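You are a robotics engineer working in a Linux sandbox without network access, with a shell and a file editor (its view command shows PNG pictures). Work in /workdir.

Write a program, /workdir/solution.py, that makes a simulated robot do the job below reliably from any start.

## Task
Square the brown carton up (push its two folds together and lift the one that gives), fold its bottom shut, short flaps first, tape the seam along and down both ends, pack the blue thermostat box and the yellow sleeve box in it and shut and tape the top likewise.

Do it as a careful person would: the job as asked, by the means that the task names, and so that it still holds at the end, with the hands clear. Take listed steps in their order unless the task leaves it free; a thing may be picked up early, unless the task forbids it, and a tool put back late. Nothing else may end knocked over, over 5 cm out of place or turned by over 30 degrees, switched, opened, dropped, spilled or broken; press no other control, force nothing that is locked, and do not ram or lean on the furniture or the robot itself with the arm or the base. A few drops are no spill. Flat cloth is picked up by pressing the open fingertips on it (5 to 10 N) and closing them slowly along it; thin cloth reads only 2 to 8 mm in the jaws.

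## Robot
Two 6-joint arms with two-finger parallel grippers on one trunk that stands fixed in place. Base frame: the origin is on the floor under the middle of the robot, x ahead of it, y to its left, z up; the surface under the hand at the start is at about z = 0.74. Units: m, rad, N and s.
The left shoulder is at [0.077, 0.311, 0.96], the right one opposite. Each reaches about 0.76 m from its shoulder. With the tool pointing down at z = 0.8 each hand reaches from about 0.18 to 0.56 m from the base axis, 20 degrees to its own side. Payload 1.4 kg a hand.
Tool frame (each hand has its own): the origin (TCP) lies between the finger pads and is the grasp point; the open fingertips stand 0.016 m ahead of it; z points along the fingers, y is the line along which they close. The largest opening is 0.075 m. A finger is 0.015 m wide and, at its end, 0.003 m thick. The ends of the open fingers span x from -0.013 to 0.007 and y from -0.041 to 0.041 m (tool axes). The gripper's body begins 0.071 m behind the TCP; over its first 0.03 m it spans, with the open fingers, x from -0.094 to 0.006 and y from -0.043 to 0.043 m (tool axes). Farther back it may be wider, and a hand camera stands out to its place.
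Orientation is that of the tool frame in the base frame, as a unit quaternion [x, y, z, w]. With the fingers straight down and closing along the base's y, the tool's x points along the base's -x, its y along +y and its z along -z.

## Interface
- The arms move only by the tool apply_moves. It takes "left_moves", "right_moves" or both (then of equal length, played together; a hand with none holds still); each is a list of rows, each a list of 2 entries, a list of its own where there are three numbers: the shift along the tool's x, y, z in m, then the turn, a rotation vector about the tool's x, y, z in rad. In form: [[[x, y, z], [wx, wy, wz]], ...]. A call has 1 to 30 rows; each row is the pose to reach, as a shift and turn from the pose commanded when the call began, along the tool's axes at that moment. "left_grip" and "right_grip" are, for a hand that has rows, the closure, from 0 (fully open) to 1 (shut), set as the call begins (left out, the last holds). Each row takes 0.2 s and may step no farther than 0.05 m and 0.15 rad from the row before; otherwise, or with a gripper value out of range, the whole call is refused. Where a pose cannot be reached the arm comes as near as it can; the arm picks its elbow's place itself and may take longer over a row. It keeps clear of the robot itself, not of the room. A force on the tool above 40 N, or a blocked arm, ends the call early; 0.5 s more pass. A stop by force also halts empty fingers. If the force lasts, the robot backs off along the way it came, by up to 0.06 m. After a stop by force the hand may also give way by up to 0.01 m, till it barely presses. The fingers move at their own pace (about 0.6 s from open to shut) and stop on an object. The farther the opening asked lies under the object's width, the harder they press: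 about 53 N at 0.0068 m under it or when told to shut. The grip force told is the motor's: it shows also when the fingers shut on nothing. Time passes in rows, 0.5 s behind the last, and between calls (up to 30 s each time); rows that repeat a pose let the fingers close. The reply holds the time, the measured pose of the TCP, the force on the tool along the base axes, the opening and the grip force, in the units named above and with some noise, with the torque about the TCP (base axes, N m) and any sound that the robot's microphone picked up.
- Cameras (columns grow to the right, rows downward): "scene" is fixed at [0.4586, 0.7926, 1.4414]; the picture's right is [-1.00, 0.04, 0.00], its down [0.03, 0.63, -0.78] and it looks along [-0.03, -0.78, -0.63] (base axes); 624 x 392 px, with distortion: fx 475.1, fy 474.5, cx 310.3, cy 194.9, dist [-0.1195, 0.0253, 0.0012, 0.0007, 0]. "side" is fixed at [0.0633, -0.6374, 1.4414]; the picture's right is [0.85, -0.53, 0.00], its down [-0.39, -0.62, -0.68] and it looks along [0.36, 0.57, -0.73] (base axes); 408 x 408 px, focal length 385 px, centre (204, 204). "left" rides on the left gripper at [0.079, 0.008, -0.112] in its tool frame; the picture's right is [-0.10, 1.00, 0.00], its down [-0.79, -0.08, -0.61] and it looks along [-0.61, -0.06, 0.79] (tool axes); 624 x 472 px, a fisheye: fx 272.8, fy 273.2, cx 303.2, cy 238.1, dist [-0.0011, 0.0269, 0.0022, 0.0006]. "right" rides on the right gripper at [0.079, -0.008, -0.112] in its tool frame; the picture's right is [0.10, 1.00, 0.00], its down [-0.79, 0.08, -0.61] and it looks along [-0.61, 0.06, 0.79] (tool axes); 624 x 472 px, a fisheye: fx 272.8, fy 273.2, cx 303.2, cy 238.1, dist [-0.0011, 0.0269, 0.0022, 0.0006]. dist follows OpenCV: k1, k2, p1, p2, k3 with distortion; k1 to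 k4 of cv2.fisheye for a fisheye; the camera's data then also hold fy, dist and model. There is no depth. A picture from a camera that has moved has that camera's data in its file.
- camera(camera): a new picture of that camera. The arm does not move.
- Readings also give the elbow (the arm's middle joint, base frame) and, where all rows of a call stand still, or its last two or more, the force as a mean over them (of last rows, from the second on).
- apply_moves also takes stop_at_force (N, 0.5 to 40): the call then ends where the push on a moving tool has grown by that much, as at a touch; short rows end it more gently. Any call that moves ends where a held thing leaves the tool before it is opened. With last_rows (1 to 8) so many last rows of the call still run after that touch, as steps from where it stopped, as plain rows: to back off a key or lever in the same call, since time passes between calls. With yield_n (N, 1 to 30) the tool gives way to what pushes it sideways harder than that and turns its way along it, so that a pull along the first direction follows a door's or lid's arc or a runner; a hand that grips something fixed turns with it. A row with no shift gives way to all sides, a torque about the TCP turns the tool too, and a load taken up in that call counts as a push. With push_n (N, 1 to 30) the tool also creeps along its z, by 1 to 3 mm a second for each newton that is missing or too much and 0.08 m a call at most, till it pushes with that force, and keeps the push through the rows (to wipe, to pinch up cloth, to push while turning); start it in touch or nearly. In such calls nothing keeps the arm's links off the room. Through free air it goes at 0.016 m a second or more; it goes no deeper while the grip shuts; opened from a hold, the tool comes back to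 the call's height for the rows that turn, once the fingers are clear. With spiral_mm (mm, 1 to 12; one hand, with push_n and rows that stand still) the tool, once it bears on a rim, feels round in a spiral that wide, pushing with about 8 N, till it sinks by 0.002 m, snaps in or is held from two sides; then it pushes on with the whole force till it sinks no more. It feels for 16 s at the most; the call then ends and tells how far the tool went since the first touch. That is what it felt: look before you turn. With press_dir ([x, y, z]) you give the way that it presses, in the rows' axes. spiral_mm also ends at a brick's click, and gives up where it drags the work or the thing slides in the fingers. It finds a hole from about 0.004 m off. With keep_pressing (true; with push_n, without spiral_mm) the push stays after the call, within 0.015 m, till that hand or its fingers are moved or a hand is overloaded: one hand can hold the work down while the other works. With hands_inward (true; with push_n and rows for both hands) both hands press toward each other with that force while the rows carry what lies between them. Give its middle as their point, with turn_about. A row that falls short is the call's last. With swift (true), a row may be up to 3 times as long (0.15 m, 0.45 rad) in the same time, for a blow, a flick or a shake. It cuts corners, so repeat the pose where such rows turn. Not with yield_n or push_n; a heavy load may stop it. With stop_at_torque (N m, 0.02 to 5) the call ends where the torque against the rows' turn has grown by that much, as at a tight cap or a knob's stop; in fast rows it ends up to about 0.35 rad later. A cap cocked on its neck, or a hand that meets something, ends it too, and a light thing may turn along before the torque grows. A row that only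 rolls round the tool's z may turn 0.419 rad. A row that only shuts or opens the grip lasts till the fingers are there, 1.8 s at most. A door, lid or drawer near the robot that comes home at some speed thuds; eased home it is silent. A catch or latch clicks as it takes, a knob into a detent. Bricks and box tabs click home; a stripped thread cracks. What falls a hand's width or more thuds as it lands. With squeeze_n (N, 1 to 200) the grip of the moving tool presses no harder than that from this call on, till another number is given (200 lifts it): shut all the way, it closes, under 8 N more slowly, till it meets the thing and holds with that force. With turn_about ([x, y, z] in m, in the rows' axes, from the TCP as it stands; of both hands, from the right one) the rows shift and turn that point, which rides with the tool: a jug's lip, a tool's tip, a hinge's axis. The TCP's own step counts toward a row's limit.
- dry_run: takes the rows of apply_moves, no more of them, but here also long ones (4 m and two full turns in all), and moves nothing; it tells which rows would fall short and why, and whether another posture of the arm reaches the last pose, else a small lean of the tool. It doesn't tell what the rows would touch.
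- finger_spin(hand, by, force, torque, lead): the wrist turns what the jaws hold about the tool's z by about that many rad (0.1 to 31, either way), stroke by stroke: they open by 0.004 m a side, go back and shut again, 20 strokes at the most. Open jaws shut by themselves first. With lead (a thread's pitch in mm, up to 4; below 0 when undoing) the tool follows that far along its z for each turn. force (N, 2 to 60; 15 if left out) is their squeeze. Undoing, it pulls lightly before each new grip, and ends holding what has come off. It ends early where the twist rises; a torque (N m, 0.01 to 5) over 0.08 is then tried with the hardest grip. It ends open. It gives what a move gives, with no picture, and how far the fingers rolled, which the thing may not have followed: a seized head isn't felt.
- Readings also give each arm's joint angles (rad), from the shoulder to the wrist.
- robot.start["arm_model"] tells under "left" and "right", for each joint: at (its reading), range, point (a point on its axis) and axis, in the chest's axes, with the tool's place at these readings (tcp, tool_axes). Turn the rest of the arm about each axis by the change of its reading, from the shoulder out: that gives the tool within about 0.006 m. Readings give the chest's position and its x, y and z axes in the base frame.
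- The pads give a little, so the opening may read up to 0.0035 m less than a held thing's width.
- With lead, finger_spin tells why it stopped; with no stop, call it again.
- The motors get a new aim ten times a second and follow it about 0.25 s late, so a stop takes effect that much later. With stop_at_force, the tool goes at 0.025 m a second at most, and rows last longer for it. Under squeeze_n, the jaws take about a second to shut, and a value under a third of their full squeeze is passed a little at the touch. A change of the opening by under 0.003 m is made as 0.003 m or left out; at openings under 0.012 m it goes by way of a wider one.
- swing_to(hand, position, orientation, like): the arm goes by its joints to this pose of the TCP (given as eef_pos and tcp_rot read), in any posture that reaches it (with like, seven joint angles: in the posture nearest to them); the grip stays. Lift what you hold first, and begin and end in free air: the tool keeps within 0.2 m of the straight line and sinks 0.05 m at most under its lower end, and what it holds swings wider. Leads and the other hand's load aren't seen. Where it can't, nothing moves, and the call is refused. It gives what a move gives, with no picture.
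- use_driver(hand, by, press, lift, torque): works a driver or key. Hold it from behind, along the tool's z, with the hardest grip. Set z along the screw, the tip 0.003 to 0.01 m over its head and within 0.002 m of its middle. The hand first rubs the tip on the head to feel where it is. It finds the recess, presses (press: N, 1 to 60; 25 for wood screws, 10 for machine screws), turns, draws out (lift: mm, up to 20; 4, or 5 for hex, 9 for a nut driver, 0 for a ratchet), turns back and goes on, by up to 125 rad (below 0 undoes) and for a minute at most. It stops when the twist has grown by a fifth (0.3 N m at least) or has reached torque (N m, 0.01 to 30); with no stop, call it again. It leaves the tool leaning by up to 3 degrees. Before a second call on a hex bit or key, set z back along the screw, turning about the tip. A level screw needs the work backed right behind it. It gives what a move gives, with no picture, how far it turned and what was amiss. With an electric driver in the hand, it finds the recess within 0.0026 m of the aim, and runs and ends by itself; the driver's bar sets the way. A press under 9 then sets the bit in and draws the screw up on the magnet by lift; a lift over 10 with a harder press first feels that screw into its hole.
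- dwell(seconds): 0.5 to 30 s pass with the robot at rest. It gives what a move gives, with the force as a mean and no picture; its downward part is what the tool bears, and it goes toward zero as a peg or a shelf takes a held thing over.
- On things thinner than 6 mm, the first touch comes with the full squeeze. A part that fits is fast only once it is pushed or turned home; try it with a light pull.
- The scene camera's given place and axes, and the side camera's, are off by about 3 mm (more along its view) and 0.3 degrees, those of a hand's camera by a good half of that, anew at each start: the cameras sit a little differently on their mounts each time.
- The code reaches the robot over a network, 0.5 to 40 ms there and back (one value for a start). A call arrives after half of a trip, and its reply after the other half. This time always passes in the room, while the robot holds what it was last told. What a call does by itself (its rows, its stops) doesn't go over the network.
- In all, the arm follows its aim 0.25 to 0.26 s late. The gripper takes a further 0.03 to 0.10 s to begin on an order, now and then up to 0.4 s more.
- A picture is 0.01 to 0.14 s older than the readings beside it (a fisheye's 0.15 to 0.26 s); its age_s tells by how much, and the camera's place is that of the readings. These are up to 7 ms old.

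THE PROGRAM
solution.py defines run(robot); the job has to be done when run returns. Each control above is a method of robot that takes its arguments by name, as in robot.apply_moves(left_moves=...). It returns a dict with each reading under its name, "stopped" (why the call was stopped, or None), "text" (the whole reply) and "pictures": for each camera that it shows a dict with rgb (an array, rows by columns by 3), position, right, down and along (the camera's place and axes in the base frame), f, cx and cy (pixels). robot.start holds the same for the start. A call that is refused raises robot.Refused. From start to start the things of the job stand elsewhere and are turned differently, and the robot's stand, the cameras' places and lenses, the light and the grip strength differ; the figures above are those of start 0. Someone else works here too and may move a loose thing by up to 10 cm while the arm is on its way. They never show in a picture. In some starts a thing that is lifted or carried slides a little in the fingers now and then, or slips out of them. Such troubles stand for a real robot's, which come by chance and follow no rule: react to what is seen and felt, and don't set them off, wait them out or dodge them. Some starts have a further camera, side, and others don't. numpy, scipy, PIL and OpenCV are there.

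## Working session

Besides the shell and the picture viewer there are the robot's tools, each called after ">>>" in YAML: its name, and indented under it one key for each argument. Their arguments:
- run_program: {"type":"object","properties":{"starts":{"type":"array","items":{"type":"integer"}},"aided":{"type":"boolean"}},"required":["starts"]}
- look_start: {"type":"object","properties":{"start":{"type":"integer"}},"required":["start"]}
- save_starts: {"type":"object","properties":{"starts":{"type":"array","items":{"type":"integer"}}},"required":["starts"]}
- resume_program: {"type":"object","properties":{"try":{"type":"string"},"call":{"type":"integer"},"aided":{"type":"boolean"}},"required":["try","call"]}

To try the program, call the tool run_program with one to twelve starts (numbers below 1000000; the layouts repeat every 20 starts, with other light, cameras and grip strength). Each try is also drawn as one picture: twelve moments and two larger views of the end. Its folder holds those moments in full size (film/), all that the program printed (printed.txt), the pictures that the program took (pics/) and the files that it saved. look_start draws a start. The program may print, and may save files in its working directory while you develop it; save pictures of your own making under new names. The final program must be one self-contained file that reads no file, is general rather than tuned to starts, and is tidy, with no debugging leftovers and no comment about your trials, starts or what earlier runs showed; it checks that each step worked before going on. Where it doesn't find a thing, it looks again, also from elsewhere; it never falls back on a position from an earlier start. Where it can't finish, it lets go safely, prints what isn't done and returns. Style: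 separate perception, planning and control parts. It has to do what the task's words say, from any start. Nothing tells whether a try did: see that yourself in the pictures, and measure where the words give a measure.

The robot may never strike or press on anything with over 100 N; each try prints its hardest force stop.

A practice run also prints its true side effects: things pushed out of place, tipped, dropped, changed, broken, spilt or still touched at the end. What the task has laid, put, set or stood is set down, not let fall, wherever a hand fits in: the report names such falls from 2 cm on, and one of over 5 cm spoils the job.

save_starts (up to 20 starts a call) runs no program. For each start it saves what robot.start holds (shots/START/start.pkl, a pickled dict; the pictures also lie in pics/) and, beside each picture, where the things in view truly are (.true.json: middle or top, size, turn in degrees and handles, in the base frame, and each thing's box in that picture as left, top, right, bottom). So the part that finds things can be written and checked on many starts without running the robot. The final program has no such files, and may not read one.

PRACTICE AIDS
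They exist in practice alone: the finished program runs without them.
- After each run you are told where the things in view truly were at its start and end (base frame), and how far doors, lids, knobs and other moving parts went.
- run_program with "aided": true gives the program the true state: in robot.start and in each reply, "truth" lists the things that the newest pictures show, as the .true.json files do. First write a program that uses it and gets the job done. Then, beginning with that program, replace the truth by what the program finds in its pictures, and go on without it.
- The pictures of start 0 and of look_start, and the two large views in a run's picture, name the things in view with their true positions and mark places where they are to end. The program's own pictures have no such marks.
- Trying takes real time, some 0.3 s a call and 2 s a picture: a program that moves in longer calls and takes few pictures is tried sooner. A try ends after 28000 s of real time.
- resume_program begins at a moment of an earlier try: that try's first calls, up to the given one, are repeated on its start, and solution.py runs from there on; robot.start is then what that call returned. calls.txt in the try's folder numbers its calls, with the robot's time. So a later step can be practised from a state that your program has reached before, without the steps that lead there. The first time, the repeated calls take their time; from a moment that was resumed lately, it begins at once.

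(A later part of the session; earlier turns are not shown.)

View /workdir/v/t1.png

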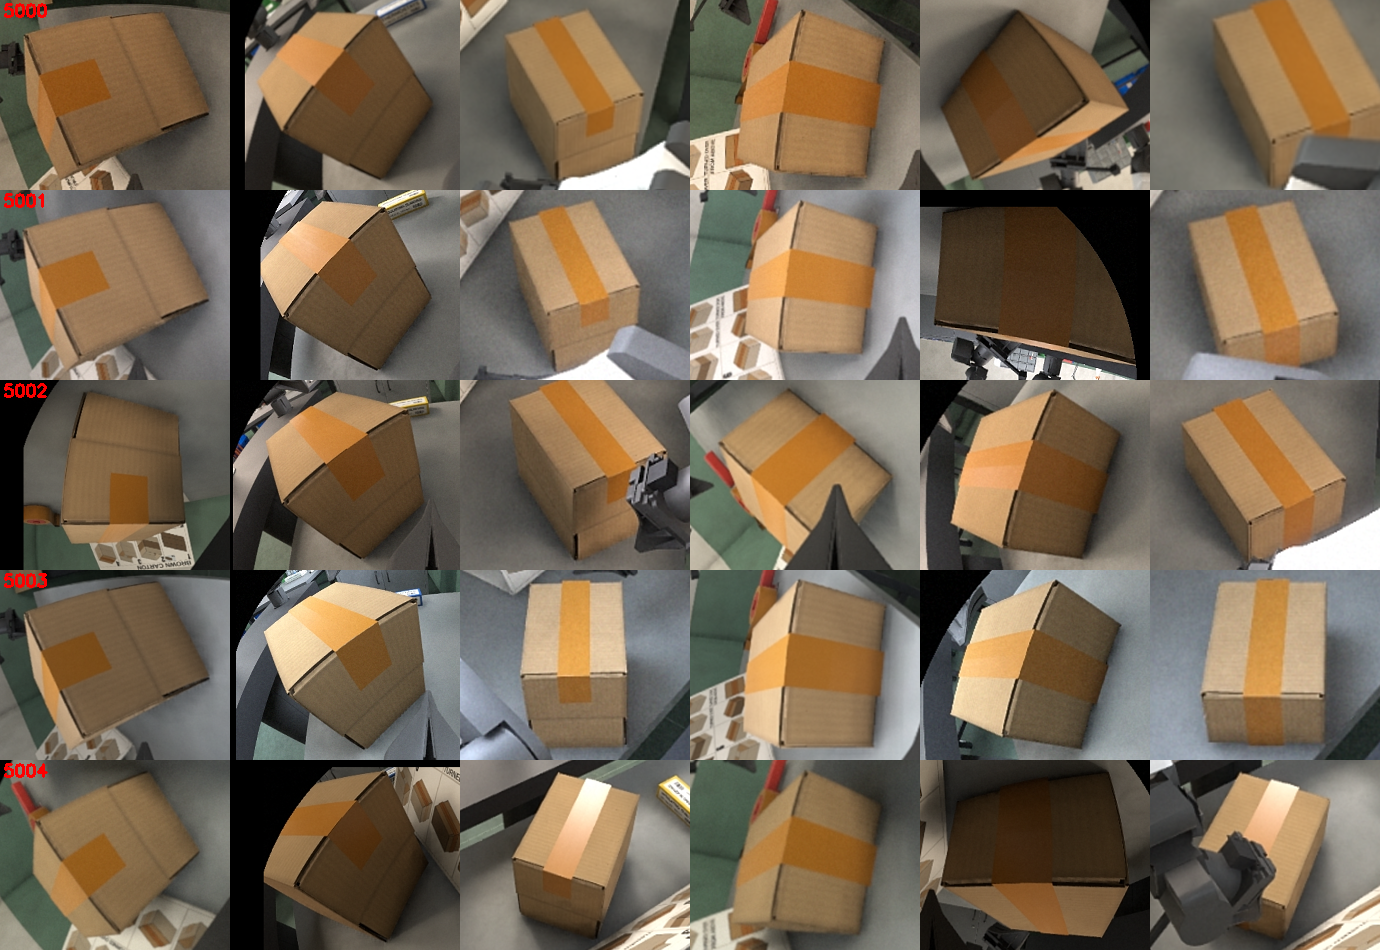

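View /workdir/v/t2.png

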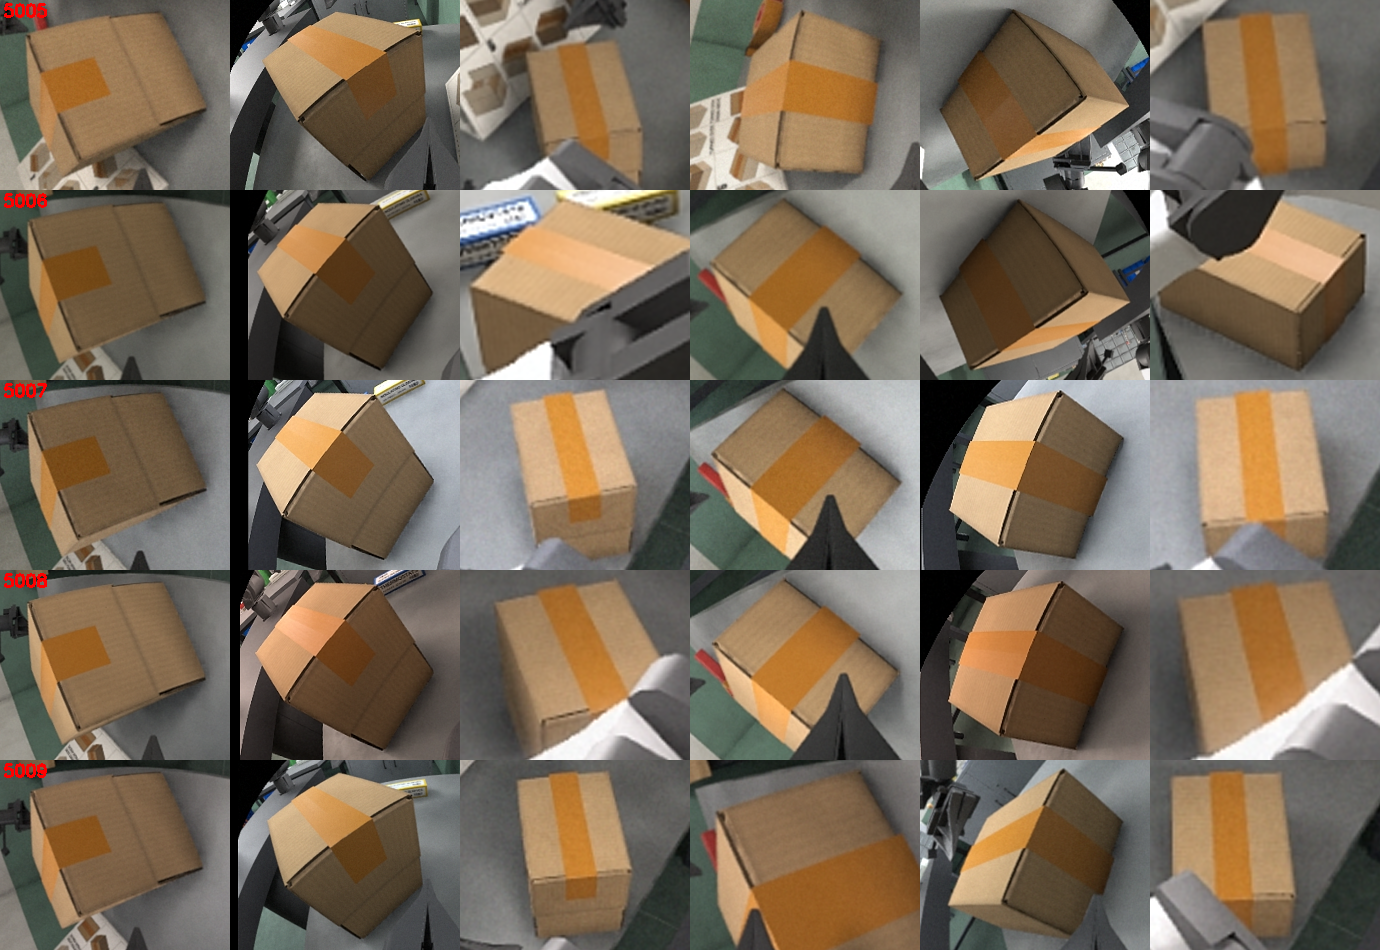

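View /workdir/v/ins.png

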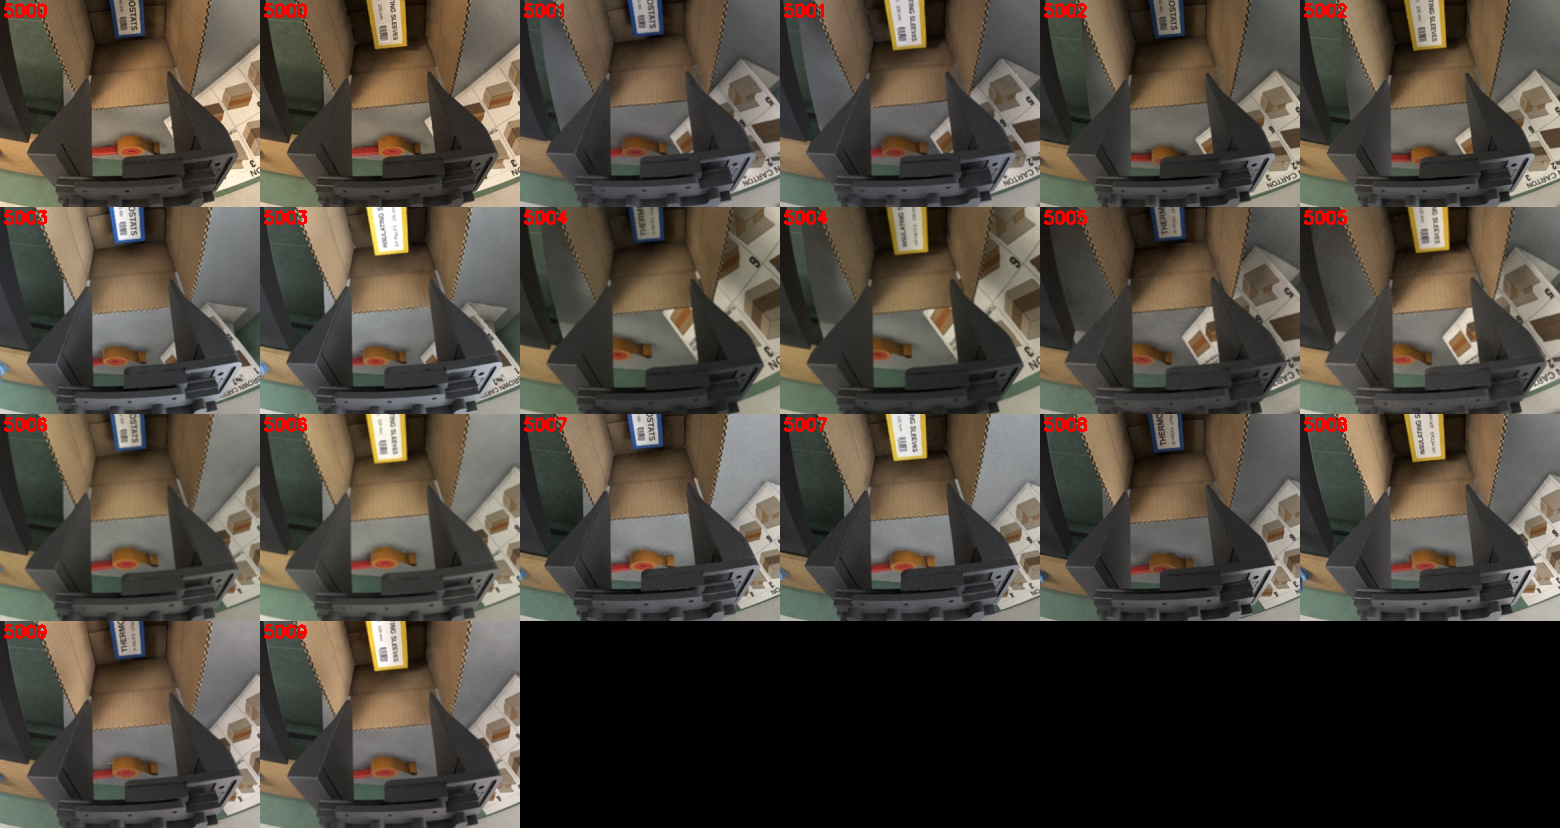

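View /workdir/v/ends.png

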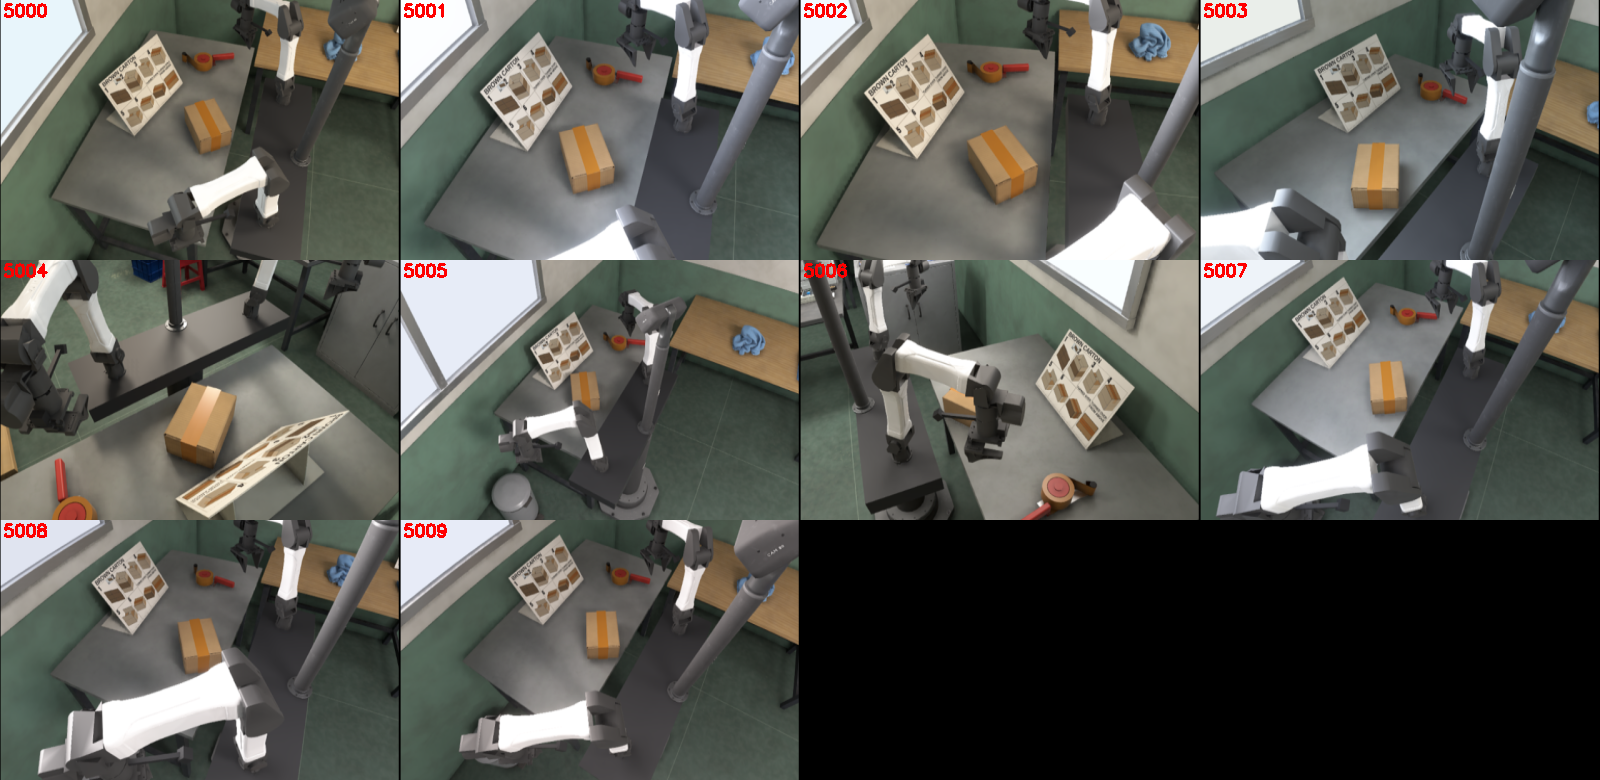

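>>> run_program:
  starts: [5010,5011,5012,5013,5014,5015,5016,5017,5018,5019]

```text
start 5010: the program ran to its end; ended at 817 s after 421 calls; force stops 0; side effects: none; picture: runs/128_start5010/film.png
truly, at the start (base frame, m): brown carton middle [0.343, -0.192, 0.742], turned -74.0 degrees; blue thermostat box middle [0.449, 0.044, 0.76], turned -178.0 degrees; brown carton inside top [0.3, -0.204, 0.818], turned -74.0 degrees; yellow sleeve box middle [0.391, 0.171, 0.76], turned 54.0 degrees; brown carton left wall middle [0.335, -0.163, 0.748], turned to 2.0 degrees (shut 90.0, open 0.0); brown carton left bottom flap middle [0.253, -0.186, 0.748], turned to 0.0 degrees (shut 90.0, open 0.0); brown carton front bottom flap middle [0.257, -0.216, 0.742], turned to 0.0 degrees (shut 90.0, open 0.0); brown carton back wall middle [0.383, -0.337, 0.751], turned to 178.0 degrees (shut 90.0, open 0.0); brown carton left top flap middle [0.417, -0.14, 0.748], turned to 0.0 degrees (shut 90.0, open 0.0); brown carton front top flap middle [0.428, -0.168, 0.742], turned to 0.0 degrees (shut 90.0, open 0.0); brown carton back bottom flap middle [0.298, -0.36, 0.751], turned to 0.0 degrees (shut 90.0, open 0.0); brown carton back top flap middle [0.469, -0.313, 0.751], turned to 0.0 degrees (shut 90.0, open 0.0); red tape gun middle [0.386, -0.523, 0.769], turned 19.0 degrees; leaflet middle [0.71, -0.196, 0.873], turned -93.0 degrees
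truly, at the end (base frame, m): brown carton middle [0.449, -0.06, 0.792], turned -54.0 degrees; red tape gun middle [0.387, -0.522, 0.769], turned 19.0 degrees; brown carton right top flap middle [0.426, -0.161, 0.839], turned to 90.0 degrees (shut 90.0, open 0.0); brown carton back wall middle [0.324, -0.151, 0.792], turned to 90.4 degrees (shut 90.0, open 0.0); brown carton back top flap middle [0.355, -0.128, 0.843], turned to 90.3 degrees (shut 90.0, open 0.0); brown carton right wall middle [0.449, -0.192, 0.792], turned to 89.6 degrees (shut 90.0, open 0.0); brown carton back bottom flap middle [0.355, -0.128, 0.742], turned to 90.0 degrees (shut 90.0, open 0.0); brown carton front top flap middle [0.418, -0.083, 0.843], turned to 90.3 degrees (shut 90.0, open 0.0)
truly, parts that move: brown carton left wall turns from 90 (shut) to 0 (open) degrees: 2 at the start, 2 to 131.6 on the way, 89.6 at the end; brown carton left bottom flap turns from 90 (shut) to 0 (open) degrees: 0 at the start, 0 to 102.5 on the way, 89.7 at the end; brown carton front bottom flap turns from 90 (shut) to 0 (open) degrees: 0 at the start, -1.5 to 90.3 on the way, 90 at the end; brown carton back wall turns from 90 (shut) to 0 (open) degrees: 178 at the start, 48.4 to 178 on the way, 90.4 at the end; brown carton left top flap turns from 90 (shut) to 0 (open) degrees: 0 at the start, 0 to 98.1 on the way, 90 at the end; brown carton front top flap turns from 90 (shut) to 0 (open) degrees: 0 at the start, -25.7 to 90.3 on the way, 90.3 at the end; brown carton back bottom flap turns from 90 (shut) to 0 (open) degrees: 0 at the start, -21.7 to 90.3 on the way, 90 at the end; brown carton back top flap turns from 90 (shut) to 0 (open) degrees: 0 at the start, 0 to 90.3 on the way, 90.3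 at the end

start 5011: the program ran to its end; ended at 797 s after 408 calls; force stops 0; side effects: none; picture: runs/128_start5011/film.png
truly, at the start (base frame, m): brown carton middle [0.465, -0.143, 0.742], turned -101.0 degrees; blue thermostat box middle [0.558, 0.046, 0.76], turned -148.0 degrees; brown carton inside top [0.422, -0.134, 0.818], turned -101.0 degrees; yellow sleeve box middle [0.498, 0.218, 0.76], turned 41.0 degrees; red tape gun middle [0.434, -0.591, 0.769], turned 10.0 degrees; brown carton right bottom flap middle [0.348, -0.303, 0.744], turned to -0.0 degrees (shut 90.0, open 0.0); brown carton back bottom flap middle [0.35, -0.273, 0.751], turned to 0.0 degrees (shut 90.0, open 0.0); brown carton back wall middle [0.437, -0.29, 0.751], turned to 178.0 degrees (shut 90.0, open 0.0); brown carton back top flap middle [0.524, -0.307, 0.751], turned to 0.0 degrees (shut 90.0, open 0.0)
truly, at the end (base frame, m): brown carton middle [0.453, -0.061, 0.792], turned -57.0 degrees; red tape gun middle [0.429, -0.593, 0.769], turned 10.0 degrees; brown carton right top flap middle [0.426, -0.161, 0.839], turned to 90.0 degrees (shut 90.0, open 0.0); brown carton back top flap middle [0.357, -0.125, 0.843], turned to 90.3 degrees (shut 90.0, open 0.0); brown carton back wall middle [0.325, -0.146, 0.792], turned to 90.4 degrees (shut 90.0, open 0.0); brown carton right wall middle [0.447, -0.193, 0.792], turned to 89.6 degrees (shut 90.0, open 0.0); brown carton back bottom flap middle [0.357, -0.125, 0.742], turned to 90.0 degrees (shut 90.0, open 0.0); brown carton front top flap middle [0.421, -0.082, 0.843], turned to 90.3 degrees (shut 90.0, open 0.0)
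truly, parts that move: brown carton right bottom flap turns from 90 (shut) to 0 (open) degrees: -0 at the start, -0 to 97.9 on the way, 89.7 at the end; brown carton back bottom flap turns from 90 (shut) to 0 (open) degrees: 0 at the start, -24.7 to 90.3 on the way, 90 at the end; brown carton back wall turns from 90 (shut) to 0 (open) degrees: 178 at the start, 46.9 to 178 on the way, 90.4 at the end; brown carton back top flap turns from 90 (shut) to 0 (open) degrees: 0 at the start, 0 to 90.3 on the way, 90.3 at the end; brown carton front bottom flap turns from 90 (shut) to 0 (open) degrees: 0 at the start, 0 to 90.3 on the way, 90 at the end; brown carton left wall turns from 90 (shut) to 0 (open) degrees: 2 at the start, 2 to 133.1 on the way, 89.6 at the end; brown carton left bottom flap turns from 90 (shut) to 0 (open) degrees: 0 at the start, 0 to 101.8 on the way, 89.7 at the end; brown carton front top flap turns from 90 (shut) to 0 (open) degrees: 0 at the start, -19.9 to 90.3 on the way, 90.3 at the end

start 5012: the program ran to its end; ended at 824 s after 413 calls; force stops 0; side effects: none; picture: runs/128_start5012/film.png
truly, at the start (base frame, m): brown carton middle [0.345, -0.226, 0.742], turned -102.0 degrees; blue thermostat box middle [0.278, 0.025, 0.76], turned 143.0 degrees; brown carton inside top [0.301, -0.217, 0.818], turned -102.0 degrees; yellow sleeve box middle [0.502, 0.158, 0.76], turned -85.0 degrees; brown carton left bottom flap middle [0.268, -0.179, 0.748], turned to 0.0 degrees (shut 90.0, open 0.0); brown carton front bottom flap middle [0.258, -0.208, 0.742], turned to 0.0 degrees (shut 90.0, open 0.0); brown carton left wall middle [0.351, -0.196, 0.748], turned to 2.0 degrees (shut 90.0, open 0.0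); brown carton left top flap middle [0.434, -0.213, 0.748], turned to 0.0 degrees (shut 90.0, open 0.0); brown carton back bottom flap middle [0.228, -0.355, 0.751], turned to 0.0 degrees (shut 90.0, open 0.0); brown carton front top flap middle [0.432, -0.244, 0.742], turned to 0.0 degrees (shut 90.0, open 0.0); brown carton back wall middle [0.315, -0.373, 0.751], turned to 178.0 degrees (shut 90.0, open 0.0); brown carton back top flap middle [0.402, -0.391, 0.751], turned to 0.0 degrees (shut 90.0, open 0.0); leaflet middle [0.602, -0.258, 0.873], turned -105.0 degrees
truly, at the end (base frame, m): brown carton middle [0.453, -0.061, 0.792], turned -57.0 degrees; red tape gun middle [0.452, -0.587, 0.769], turned -5.0 degrees; brown carton right top flap middle [0.425, -0.16, 0.839], turned to 90.0 degrees (shut 90.0, open 0.0); brown carton back wall middle [0.324, -0.144, 0.792], turned to 90.4 degrees (shut 90.0, open 0.0); brown carton right wall middle [0.446, -0.192, 0.792], turned to 89.6 degrees (shut 90.0, open 0.0); brown carton back top flap middle [0.356, -0.124, 0.843], turned to 90.3 degrees (shut 90.0, open 0.0); leaflet middle [0.606, -0.26, 0.873], turned -107.0 degrees; brown carton back bottom flap middle [0.356, -0.124, 0.742], turned to 90.0 degrees (shut 90.0, open 0.0); brown carton front top flap middle [0.421, -0.081, 0.843], turned to 90.3 degrees (shut 90.0, open 0.0)
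truly, parts that move: brown carton left bottom flap turns from 90 (shut) to 0 (open) degrees: 0 at the start, 0 to 101.3 on the way, 89.7 at the end; brown carton front bottom flap turns from 90 (shut) to 0 (open) degrees: 0 at the start, -1.5 to 90 on the way, 90 at the end; brown carton left wall turns from 90 (shut) to 0 (open) degrees: 2 at the start, 2 to 131.2 on the way, 89.6 at the end; brown carton left top flap turns from 90 (shut) to 0 (open) degrees: 0 at the start, -0.4 to 98 on the way, 90 at the end; brown carton back bottom flap turns from 90 (shut) to 0 (open) degrees: 0 at the start, -30.5 to 90 on the way, 90 at the end; brown carton front top flap turns from 90 (shut) to 0 (open) degrees: 0 at the start, -22.9 to 90.3 on the way, 90.3 at the end; brown carton back wall turns from 90 (shut) to 0 (open) degrees: 178 at the start, 48.8 to 178 on the way, 90.4 at the end; brown carton back top flap turns from 90 (shut) to 0 (open) degrees: 0 at the start, 0 to 90.3 on the way, 90.3 at the end

start 5013: the program ran to its end; ended at 804 s after 416 calls; force stops 0; side effects: none; picture: runs/128_start5013/film.png
truly, at the start (base frame, m): brown carton middle [0.288, -0.223, 0.742], turned -65.0 degrees; blue thermostat box middle [0.458, -0.011, 0.76], turned -38.0 degrees; brown carton inside top [0.248, -0.242, 0.818], turned -65.0 degrees; yellow sleeve box middle [0.304, 0.138, 0.76], turned -156.0 degrees; brown carton left wall middle [0.275, -0.195, 0.748], turned to 2.0 degrees (shut 90.0, open 0.0); brown carton left top flap middle [0.352, -0.159, 0.748], turned to 0.0 degrees (shut 90.0, open 0.0); brown carton front top flap middle [0.369, -0.184, 0.742], turned to 0.0 degrees (shut 90.0, open 0.0); brown carton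 left bottom flap middle [0.199, -0.232, 0.748], turned to 0.0 degrees (shut 90.0, open 0.0); brown carton back wall middle [0.353, -0.358, 0.751], turned to 178.0 degrees (shut 90.0, open 0.0); brown carton front bottom flap middle [0.208, -0.261, 0.742], turned to 0.0 degrees (shut 90.0, open 0.0); brown carton back top flap middle [0.433, -0.32, 0.751], turned to 0.0 degrees (shut 90.0, open 0.0); brown carton back bottom flap middle [0.273, -0.396, 0.751], turned to 0.0 degrees (shut 90.0, open 0.0); leaflet middle [0.685, -0.221, 0.873], turned -91.0 degrees
truly, at the end (base frame, m): brown carton middle [0.481, -0.066, 0.792], turned -60.0 degrees; red tape gun middle [0.463, -0.632, 0.769], turned 15.0 degrees; brown carton right top flap middle [0.449, -0.164, 0.839], turned to 90.0 degrees (shut 90.0, open 0.0); brown carton back wall middle [0.349, -0.144, 0.792], turned to 90.5 degrees (shut 90.0, open 0.0); brown carton back top flap middle [0.382, -0.125, 0.843], turned to 90.3 degrees (shut 90.0, open 0.0); brown carton right wall middle [0.468, -0.197, 0.792], turned to 89.5 degrees (shut 90.0, open 0.0); brown carton back bottom flap middle [0.382, -0.125, 0.742], turned to 90.0 degrees (shut 90.0, open 0.0)
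truly, parts that move: brown carton left wall turns from 90 (shut) to 0 (open) degrees: 2 at the start, 2 to 131.1 on the way, 89.5 at the end; brown carton left top flap turns from 90 (shut) to 0 (open) degrees: 0 at the start, 0 to 98 on the way, 90 at the end; brown carton front top flap turns from 90 (shut) to 0 (open) degrees: 0 at the start, -0.9 to 90.3 on the way, 90.3 at the end; brown carton left bottom flap turns from 90 (shut) to 0 (open) degrees: 0 at the start, 0 to 101.6 on the way, 89.7 at the end; brown carton back wall turns from 90 (shut) to 0 (open) degrees: 178 at the start, 48.9 to 178 on the way, 90.5 at the end; brown carton front bottom flap turns from 90 (shut) to 0 (open) degrees: 0 at the start, -1.5 to 90.3 on the way, 90 at the end; brown carton back top flap turns from 90 (shut) to 0 (open) degrees: 0 at the start, 0 to 90.3 on the way, 90.3 at the end; brown carton back bottom flap turns from 90 (shut) to 0 (open) degrees: 0 at the start, -20.9 to 90.3 on the way, 90 at the end

start 5014: the program ran to its end; ended at 835 s after 426 calls; force stops 0; side effects: none; picture: runs/128_start5014/film.png
truly, at the start (base frame, m): brown carton middle [0.445, -0.255, 0.742], turned -90.0 degrees; blue thermostat box middle [0.468, -0.081, 0.76], turned -20.0 degrees; brown carton inside top [0.4, -0.255, 0.818], turned -90.0 degrees; yellow sleeve box middle [0.517, 0.081, 0.76], turned -88.0 degrees; brown carton left bottom flap middle [0.36, -0.225, 0.748], turned to 0.0 degrees (shut 90.0, open 0.0); brown carton front bottom flap middle [0.356, -0.255, 0.742], turned to 0.0 degrees (shut 90.0, open 0.0); brown carton back bottom flap middle [0.356, -0.405, 0.751], turned to 0.0 degrees (shut 90.0, open 0.0);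 brown carton left wall middle [0.445, -0.225, 0.748], turned to 2.0 degrees (shut 90.0, open 0.0); brown carton back wall middle [0.445, -0.405, 0.751], turned to 178.0 degrees (shut 90.0, open 0.0); brown carton left top flap middle [0.53, -0.225, 0.748], turned to 0.0 degrees (shut 90.0, open 0.0); brown carton front top flap middle [0.534, -0.255, 0.742], turned to 0.0 degrees (shut 90.0, open 0.0); brown carton back top flap middle [0.534, -0.405, 0.751], turned to 0.0 degrees (shut 90.0, open 0.0)
truly, at the end (base frame, m): brown carton middle [0.454, -0.061, 0.792], turned -57.0 degrees; brown carton right top flap middle [0.427, -0.161, 0.839], turned to 90.0 degrees (shut 90.0, open 0.0); red tape gun middle [0.476, -0.685, 0.769], turned 5.0 degrees; brown carton right wall middle [0.447, -0.193, 0.792], turned to 89.6 degrees (shut 90.0, open 0.0); brown carton back wall middle [0.325, -0.145, 0.792], turned to 90.4 degrees (shut 90.0, open 0.0); brown carton back top flap middle [0.358, -0.124, 0.843], turned to 90.3 degrees (shut 90.0, open 0.0); brown carton back bottom flap middle [0.358, -0.124, 0.742], turned to 90.0 degrees (shut 90.0, open 0.0); brown carton front top flap middle [0.422, -0.081, 0.843], turned to 90.3 degrees (shut 90.0, open 0.0)
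truly, parts that move: brown carton left bottom flap turns from 90 (shut) to 0 (open) degrees: 0 at the start, 0 to 103.4 on the way, 89.7 at the end; brown carton front bottom flap turns from 90 (shut) to 0 (open) degrees: 0 at the start, 0 to 90.3 on the way, 90 at the end; brown carton back bottom flap turns from 90 (shut) to 0 (open) degrees: 0 at the start, -22.2 to 90.3 on the way, 90 at the end; brown carton left wall turns from 90 (shut) to 0 (open) degrees: 2 at the start, 2 to 132 on the way, 89.6 at the end; brown carton back wall turns from 90 (shut) to 0 (open) degrees: 178 at the start, 48 to 178 on the way, 90.4 at the end; brown carton left top flap turns from 90 (shut) to 0 (open) degrees: 0 at the start, 0 to 98 on the way, 90 at the end; brown carton front top flap turns from 90 (shut) to 0 (open) degrees: 0 at the start, -17.5 to 90.3 on the way, 90.3 at the end; brown carton back top flap turns from 90 (shut) to 0 (open) degrees: 0 at the start, 0 to 90.3 on the way, 90.3 at the end

start 5015: the program ran to its end; ended at 949 s after 487 calls; force stops 0; side effects: none; picture: runs/128_start5015/film.png
truly, at the start (base frame, m): brown carton middle [0.47, -0.241, 0.742], turned -89.0 degrees; blue thermostat box middle [0.514, -0.06, 0.76], turned 163.0 degrees; brown carton inside top [0.425, -0.242, 0.818], turned -89.0 degrees; yellow sleeve box middle [0.422, 0.086, 0.76], turned -17.0 degrees; brown carton front bottom flap middle [0.381, -0.242, 0.742], turned to 0.0 degrees (shut 90.0, open 0.0); brown carton back bottom flap middle [0.383, -0.392, 0.751], turned to 0.0 degrees (shut 90.0, open 0.0); brown carton left bottom flap middle [0.384, -0.212, 0.748], turned to 0.0 degrees (shut 90.0, open 0.0); brown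 carton right bottom flap middle [0.388, -0.422, 0.744], turned to -0.0 degrees (shut 90.0, open 0.0); brown carton left wall middle [0.469, -0.211, 0.748], turned to 2.0 degrees (shut 90.0, open 0.0); brown carton back wall middle [0.472, -0.391, 0.751], turned to 178.0 degrees (shut 90.0, open 0.0); brown carton left top flap middle [0.554, -0.209, 0.748], turned to 0.0 degrees (shut 90.0, open 0.0); brown carton front top flap middle [0.559, -0.239, 0.742], turned to 0.0 degrees (shut 90.0, open 0.0); brown carton back top flap middle [0.561, -0.389, 0.751], turned to 0.0 degrees (shut 90.0, open 0.0); red tape gun middle [0.46, -0.589, 0.769], turned -2.0 degrees; leaflet middle [0.72, -0.27, 0.873], turned -94.0 degrees
truly, at the end (base frame, m): brown carton middle [0.465, -0.058, 0.792], turned -57.0 degrees; red tape gun middle [0.459, -0.59, 0.769], turned -2.0 degrees; brown carton right top flap middle [0.438, -0.158, 0.839], turned to 89.8 degrees (shut 90.0, open 0.0); brown carton back wall middle [0.337, -0.142, 0.792], turned to 90.5 degrees (shut 90.0, open 0.0); brown carton back top flap middle [0.369, -0.122, 0.843], turned to 90.1 degrees (shut 90.0, open 0.0); brown carton right wall middle [0.459, -0.19, 0.792], turned to 89.5 degrees (shut 90.0, open 0.0); brown carton back bottom flap middle [0.369, -0.122, 0.742], turned to 90.0 degrees (shut 90.0, open 0.0)
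truly, parts that move: brown carton front bottom flap turns from 90 (shut) to 0 (open) degrees: 0 at the start, -0.9 to 90.3 on the way, 90 at the end; brown carton back bottom flap turns from 90 (shut) to 0 (open) degrees: 0 at the start, -23.2 to 90.3 on the way, 90 at the end; brown carton left bottom flap turns from 90 (shut) to 0 (open) degrees: 0 at the start, 0 to 103.4 on the way, 89.7 at the end; brown carton right bottom flap turns from 90 (shut) to 0 (open) degrees: -0 at the start, -0 to 99.4 on the way, 89.7 at the end; brown carton left wall turns from 90 (shut) to 0 (open) degrees: 2 at the start, 2 to 132.5 on the way, 89.5 at the end; brown carton back wall turns from 90 (shut) to 0 (open) degrees: 178 at the start, 47.5 to 178 on the way, 90.5 at the end; brown carton left top flap turns from 90 (shut) to 0 (open) degrees: 0 at the start, 0 to 97.7 on the way, 89.8 at the end; brown carton front top flap turns from 90 (shut) to 0 (open) degrees: 0 at the start, -0.7 to 90.1 on the way, 90.1 at the end

start 5016: the program ran to its end; ended at 591 s after 369 calls; force stops 0; side effects: none; picture: runs/128_start5016/film.png
truly, at the start (base frame, m): brown carton middle [0.423, -0.257, 0.742], turned -121.0 degrees; blue thermostat box middle [0.394, -0.022, 0.76], turned 124.0 degrees; brown carton inside top [0.385, -0.233, 0.818], turned -121.0 degrees; yellow sleeve box middle [0.606, 0.042, 0.76], turned -168.0 degrees; brown carton back bottom flap middle [0.27, -0.339, 0.751], turned to 0.0 degrees (shut 90.0, open 0.0); brown carton back wall middle [0.346, -0.385, 0.751], turned to 178.0 degrees (shut 90.0, open 0.0); brown carton right bottom flap middle [0.257, -0.366, 0.744], turned to -0.0 degrees (shut 90.0,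 open 0.0); brown carton front bottom flap middle [0.347, -0.21, 0.742], turned to 0.0 degrees (shut 90.0, open 0.0); brown carton left bottom flap middle [0.366, -0.187, 0.748], turned to 0.0 degrees (shut 90.0, open 0.0); brown carton left wall middle [0.439, -0.231, 0.748], turned to 2.0 degrees (shut 90.0, open 0.0); brown carton back top flap middle [0.421, -0.431, 0.751], turned to 0.0 degrees (shut 90.0, open 0.0); brown carton front top flap middle [0.499, -0.303, 0.742], turned to 0.0 degrees (shut 90.0, open 0.0); brown carton left top flap middle [0.512, -0.275, 0.748], turned to 0.0 degrees (shut 90.0, open 0.0)
truly, at the end (base frame, m): brown carton middle [0.324, -0.164, 0.866], turned -48.0 degrees; blue thermostat box middle [0.333, 0.205, 0.76], turned -180.0 degrees; brown carton inside top [0.381, -0.113, 0.911], turned -48.0 degrees; yellow sleeve box middle [0.491, 0.206, 0.76], turned -180.0 degrees; brown carton front bottom flap middle [0.346, -0.145, 0.942], turned to 49.4 degrees (shut 90.0, open 0.0); red tape gun middle [0.525, -0.605, 0.767], turned 168.0 degrees; brown carton right bottom flap middle [0.428, -0.164, 0.915], turned to 87.6 degrees (shut 90.0, open 0.0); brown carton right wall middle [0.453, -0.192, 0.866], turned to 89.2 degrees (shut 90.0, open 0.0); brown carton front top flap middle [0.325, -0.163, 0.778], turned to 1.7 degrees (shut 90.0, open 0.0); brown carton right top flap middle [0.453, -0.192, 0.782], turned to 0.7 degrees (shut 90.0, open 0.0); brown carton back bottom flap middle [0.417, -0.082, 0.941], turned to 52.0 degrees (shut 90.0, open 0.0); brown carton left bottom flap middle [0.335, -0.063, 0.915], turned to 87.4 degrees (shut 90.0, open 0.0)
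truly, parts that move: brown carton back bottom flap turns from 90 (shut) to 0 (open) degrees: 0 at the start, -22.9 to 90 on the way, 52 at the end; brown carton back wall turns from 90 (shut) to 0 (open) degrees: 178 at the start, 47.2 to 178 on the way, 90.8 at the end; brown carton right bottom flap turns from 90 (shut) to 0 (open) degrees: -0 at the start, -0 to 101 on the way, 87.6 at the end; brown carton front bottom flap turns from 90 (shut) to 0 (open) degrees: 0 at the start, -1 to 85.6 on the way, 49.4 at the end; brown carton left bottom flap turns from 90 (shut) to 0 (open) degrees: 0 at the start, 0 to 104.4 on the way, 87.4 at the end; brown carton left wall turns from 90 (shut) to 0 (open) degrees: 2 at the start, 2 to 132.8 on the way, 89.2 at the end; brown carton back top flap turns from 90 (shut) to 0 (open) degrees: 0 at the start, -0.1 to 6.5 on the way, -0.1 at the end; brown carton front top flap turns from 90 (shut) to 0 (open) degrees: 0 at the start, -0.9 to 5.6 on the way, 1.7 at the end
Stopped: the tape gun is not to be seen. Not done: taping the bottom, packing the boxes, folding the top shut, taping the top, putting the tape gun back, taking the hands clear.

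start 5017: the program ran to its end; ended at 875 s after 456 calls; force stops 0; side effects: none; picture: runs/128_start5017/film.png
truly, at the start (base frame, m): brown carton middle [0.445, -0.255, 0.742], turned -90.0 degrees; blue thermostat box middle [0.609, -0.119, 0.76], turned -86.0 degrees; brown carton inside top [0.4, -0.255, 0.818], turned -90.0 degrees; yellow sleeve box middle [0.482, 0.125, 0.76], turned -111.0 degrees; brown carton left bottom flap middle [0.36, -0.225, 0.748], turned to 0.0 degrees (shut 90.0, open 0.0); brown carton front bottom flap middle [0.356, -0.255, 0.742], turned to 0.0 degrees (shut 90.0, open 0.0); brown carton left wall middle [0.445, -0.225, 0.748], turned to 2.0 degrees (shut 90.0, open 0.0); brown carton back bottom flap middle [0.356, -0.405, 0.751], turned to 0.0 degrees (shut 90.0, open 0.0); brown carton right bottom flap middle [0.36, -0.435, 0.744], turned to -0.0 degrees (shut 90.0, open 0.0); brown carton back wall middle [0.445, -0.405, 0.751], turned to 178.0 degrees (shut 90.0, open 0.0); brown carton left top flap middle [0.53, -0.225, 0.748], turned to 0.0 degrees (shut 90.0, open 0.0); brown carton front top flap middle [0.534, -0.255, 0.742], turned to 0.0 degrees (shut 90.0, open 0.0); brown carton right wall middle [0.445, -0.435, 0.744], turned to 2.0 degrees (shut 90.0, open 0.0); brown carton back top flap middle [0.534, -0.405, 0.751], turned to 0.0 degrees (shut 90.0, open 0.0); brown carton right top flap middle [0.53, -0.435, 0.744], turned to -0.0 degrees (shut 90.0, open 0.0)
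truly, at the end (base frame, m): brown carton middle [0.455, -0.055, 0.792], turned -53.0 degrees; brown carton back wall middle [0.332, -0.148, 0.792], turned to 90.4 degrees (shut 90.0, open 0.0); brown carton right top flap middle [0.435, -0.157, 0.839], turned to 89.9 degrees (shut 90.0, open 0.0); brown carton back top flap middle [0.363, -0.125, 0.843], turned to 90.2 degrees (shut 90.0, open 0.0); red tape gun middle [0.484, -0.692, 0.769], turned 10.0 degrees; brown carton right wall middle [0.458, -0.187, 0.792], turned to 89.6 degrees (shut 90.0, open 0.0); brown carton back bottom flap middle [0.363, -0.125, 0.742], turned to 90.0 degrees (shut 90.0, open 0.0); brown carton front top flap middle [0.424, -0.078, 0.843], turned to 90.2 degrees (shut 90.0, open 0.0)
truly, parts that move: brown carton left bottom flap turns from 90 (shut) to 0 (open) degrees: 0 at the start, 0 to 103.2 on the way, 89.7 at the end; brown carton front bottom flap turns from 90 (shut) to 0 (open) degrees: 0 at the start, -1.5 to 90.3 on the way, 90 at the end; brown carton left wall turns from 90 (shut) to 0 (open) degrees: 2 at the start, 2 to 132.4 on the way, 89.6 at the end; brown carton back bottom flap turns from 90 (shut) to 0 (open) degrees: 0 at the start, -22.3 to 90.3 on the way, 90 at the end; brown carton right bottom flap turns from 90 (shut) to 0 (open) degrees: -0 at the start, -0 to 98.5 on the way, 89.7 at the end; brown carton back wall turns from 90 (shut) to 0 (open) degrees: 178 at the start, 47.6 to 178 on the way, 90.4 at the end; brown carton left top flap turns from 90 (shut) to 0 (open) degrees: 0 at the start, 0 to 98.2 on the way, 89.9 at the end; brown carton front top flap turns from 90 (shut) to 0 (open) degrees: 0 at the start, -17.1 to 90.2 on the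 way, 90.2 at the end

start 5018: the program ran to its end; ended at 871 s after 453 calls; force stops 0; side effects: none; picture: runs/128_start5018/film.png
truly, at the start (base frame, m): brown carton middle [0.295, -0.155, 0.742], turned -90.0 degrees; blue thermostat box middle [0.447, 0.05, 0.76], turned -2.0 degrees; brown carton inside top [0.25, -0.155, 0.818], turned -90.0 degrees; yellow sleeve box middle [0.309, 0.179, 0.76], turned -102.0 degrees; brown carton back top flap middle [0.384, -0.305, 0.751], turned to 0.0 degrees (shut 90.0, open 0.0); brown carton back wall middle [0.295, -0.305, 0.751], turned to 178.0 degrees (shut 90.0, open 0.0); brown carton front top flap middle [0.384, -0.155, 0.742], turned to 0.0 degrees (shut 90.0, open 0.0); brown carton left top flap middle [0.38, -0.125, 0.748], turned to 0.0 degrees (shut 90.0, open 0.0); brown carton left wall middle [0.295, -0.125, 0.748], turned to 2.0 degrees (shut 90.0, open 0.0); brown carton back bottom flap middle [0.206, -0.305, 0.751], turned to 0.0 degrees (shut 90.0, open 0.0); brown carton front bottom flap middle [0.206, -0.155, 0.742], turned to 0.0 degrees (shut 90.0, open 0.0); brown carton left bottom flap middle [0.21, -0.125, 0.748], turned to 0.0 degrees (shut 90.0, open 0.0); leaflet middle [0.669, -0.25, 0.873], turned -90.0 degrees; red tape gun middle [0.334, -0.591, 0.769], turned 10.0 degrees
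truly, at the end (base frame, m): brown carton middle [0.45, -0.064, 0.792], turned -57.0 degrees; red tape gun middle [0.331, -0.594, 0.769], turned 10.0 degrees; brown carton right top flap middle [0.423, -0.164, 0.839], turned to 90.0 degrees (shut 90.0, open 0.0); brown carton right wall middle [0.444, -0.196, 0.792], turned to 89.5 degrees (shut 90.0, open 0.0); brown carton back wall middle [0.322, -0.148, 0.792], turned to 90.5 degrees (shut 90.0, open 0.0); brown carton back top flap middle [0.354, -0.128, 0.843], turned to 90.3 degrees (shut 90.0, open 0.0); brown carton back bottom flap middle [0.354, -0.128, 0.742], turned to 90.0 degrees (shut 90.0, open 0.0); brown carton front top flap middle [0.418, -0.085, 0.843], turned to 90.3 degrees (shut 90.0, open 0.0)
truly, parts that move: brown carton back top flap turns from 90 (shut) to 0 (open) degrees: 0 at the start, -0.1 to 90.3 on the way, 90.3 at the end; brown carton back wall turns from 90 (shut) to 0 (open) degrees: 178 at the start, 48.7 to 178 on the way, 90.5 at the end; brown carton front top flap turns from 90 (shut) to 0 (open) degrees: 0 at the start, -19.4 to 90.3 on the way, 90.3 at the end; brown carton left top flap turns from 90 (shut) to 0 (open) degrees: 0 at the start, -0.2 to 98.3 on the way, 90 at the end; brown carton left wall turns from 90 (shut) to 0 (open) degrees: 2 at the start, 2 to 131.3 on the way, 89.5 at the end; brown carton back bottom flap turns from 90 (shut) to 0 (open) degrees: 0 at the start, -32.8 to 90.3 on the way, 90 at the end; brown carton front bottom flap turns from 90 (shut) to 0 (open) degrees: 0 at the start, -1.5 to 90.3 on the way, 90 at the end; brown carton left bottom flap turns from 90 (shut) to 0 (open) degrees: 0 at the start, 0 to 99.2 on the way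, 89.7 at the end

start 5019: the program ran to its end; ended at 792 s after 410 calls; force stops 0; side effects: none; picture: runs/128_start5019/film.png
truly, at the start (base frame, m): brown carton middle [0.4, -0.152, 0.742], turned -87.0 degrees; blue thermostat box middle [0.406, 0.105, 0.76], turned -89.0 degrees; brown carton inside top [0.356, -0.154, 0.818], turned -87.0 degrees; yellow sleeve box middle [0.52, 0.207, 0.76], turned -124.0 degrees; brown carton left bottom flap middle [0.314, -0.127, 0.748], turned to 0.0 degrees (shut 90.0, open 0.0); brown carton front bottom flap middle [0.312, -0.157, 0.742], turned to 0.0 degrees (shut 90.0, open 0.0); brown carton left wall middle [0.399, -0.122, 0.748], turned to 2.0 degrees (shut 90.0, open 0.0); brown carton back bottom flap middle [0.32, -0.306, 0.751], turned to 0.0 degrees (shut 90.0, open 0.0); brown carton back wall middle [0.408, -0.302, 0.751], turned to 178.0 degrees (shut 90.0, open 0.0); brown carton left top flap middle [0.484, -0.118, 0.748], turned to 0.0 degrees (shut 90.0, open 0.0); brown carton front top flap middle [0.489, -0.147, 0.742], turned to 0.0 degrees (shut 90.0, open 0.0); brown carton back top flap middle [0.497, -0.297, 0.751], turned to 0.0 degrees (shut 90.0, open 0.0)
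truly, at the end (base frame, m): brown carton middle [0.453, -0.058, 0.792], turned -54.0 degrees; red tape gun middle [0.514, -0.575, 0.769], turned 18.0 degrees; brown carton back wall middle [0.329, -0.15, 0.792], turned to 90.4 degrees (shut 90.0, open 0.0); brown carton right top flap middle [0.432, -0.159, 0.839], turned to 89.7 degrees (shut 90.0, open 0.0); brown carton back top flap middle [0.36, -0.127, 0.843], turned to 90.0 degrees (shut 90.0, open 0.0); brown carton right wall middle [0.454, -0.19, 0.792], turned to 89.6 degrees (shut 90.0, open 0.0); brown carton back bottom flap middle [0.36, -0.127, 0.742], turned to 90.0 degrees (shut 90.0, open 0.0); brown carton front top flap middle [0.422, -0.081, 0.843], turned to 90.0 degrees (shut 90.0, open 0.0)
truly, parts that move: brown carton left bottom flap turns from 90 (shut) to 0 (open) degrees: 0 at the start, 0 to 102.7 on the way, 89.7 at the end; brown carton front bottom flap turns from 90 (shut) to 0 (open) degrees: 0 at the start, -1.5 to 90.3 on the way, 90 at the end; brown carton left wall turns from 90 (shut) to 0 (open) degrees: 2 at the start, 2 to 131.6 on the way, 89.6 at the end; brown carton back bottom flap turns from 90 (shut) to 0 (open) degrees: 0 at the start, -22 to 90.3 on the way, 90 at the end; brown carton back wall turns from 90 (shut) to 0 (open) degrees: 178 at the start, 48.4 to 178 on the way, 90.4 at the end; brown carton left top flap turns from 90 (shut) to 0 (open) degrees: 0 at the start, 0 to 98.1 on the way, 89.7 at the end; brown carton front top flap turns from 90 (shut) to 0 (open) degrees: 0 at the start, -21.8 to 90 on the way, 90 at the end; brown carton back top flap turns from 90 (shut) to 0 (open) degrees: 0 at the start, 0 to 90.1 on the way, 90 at the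 end
```

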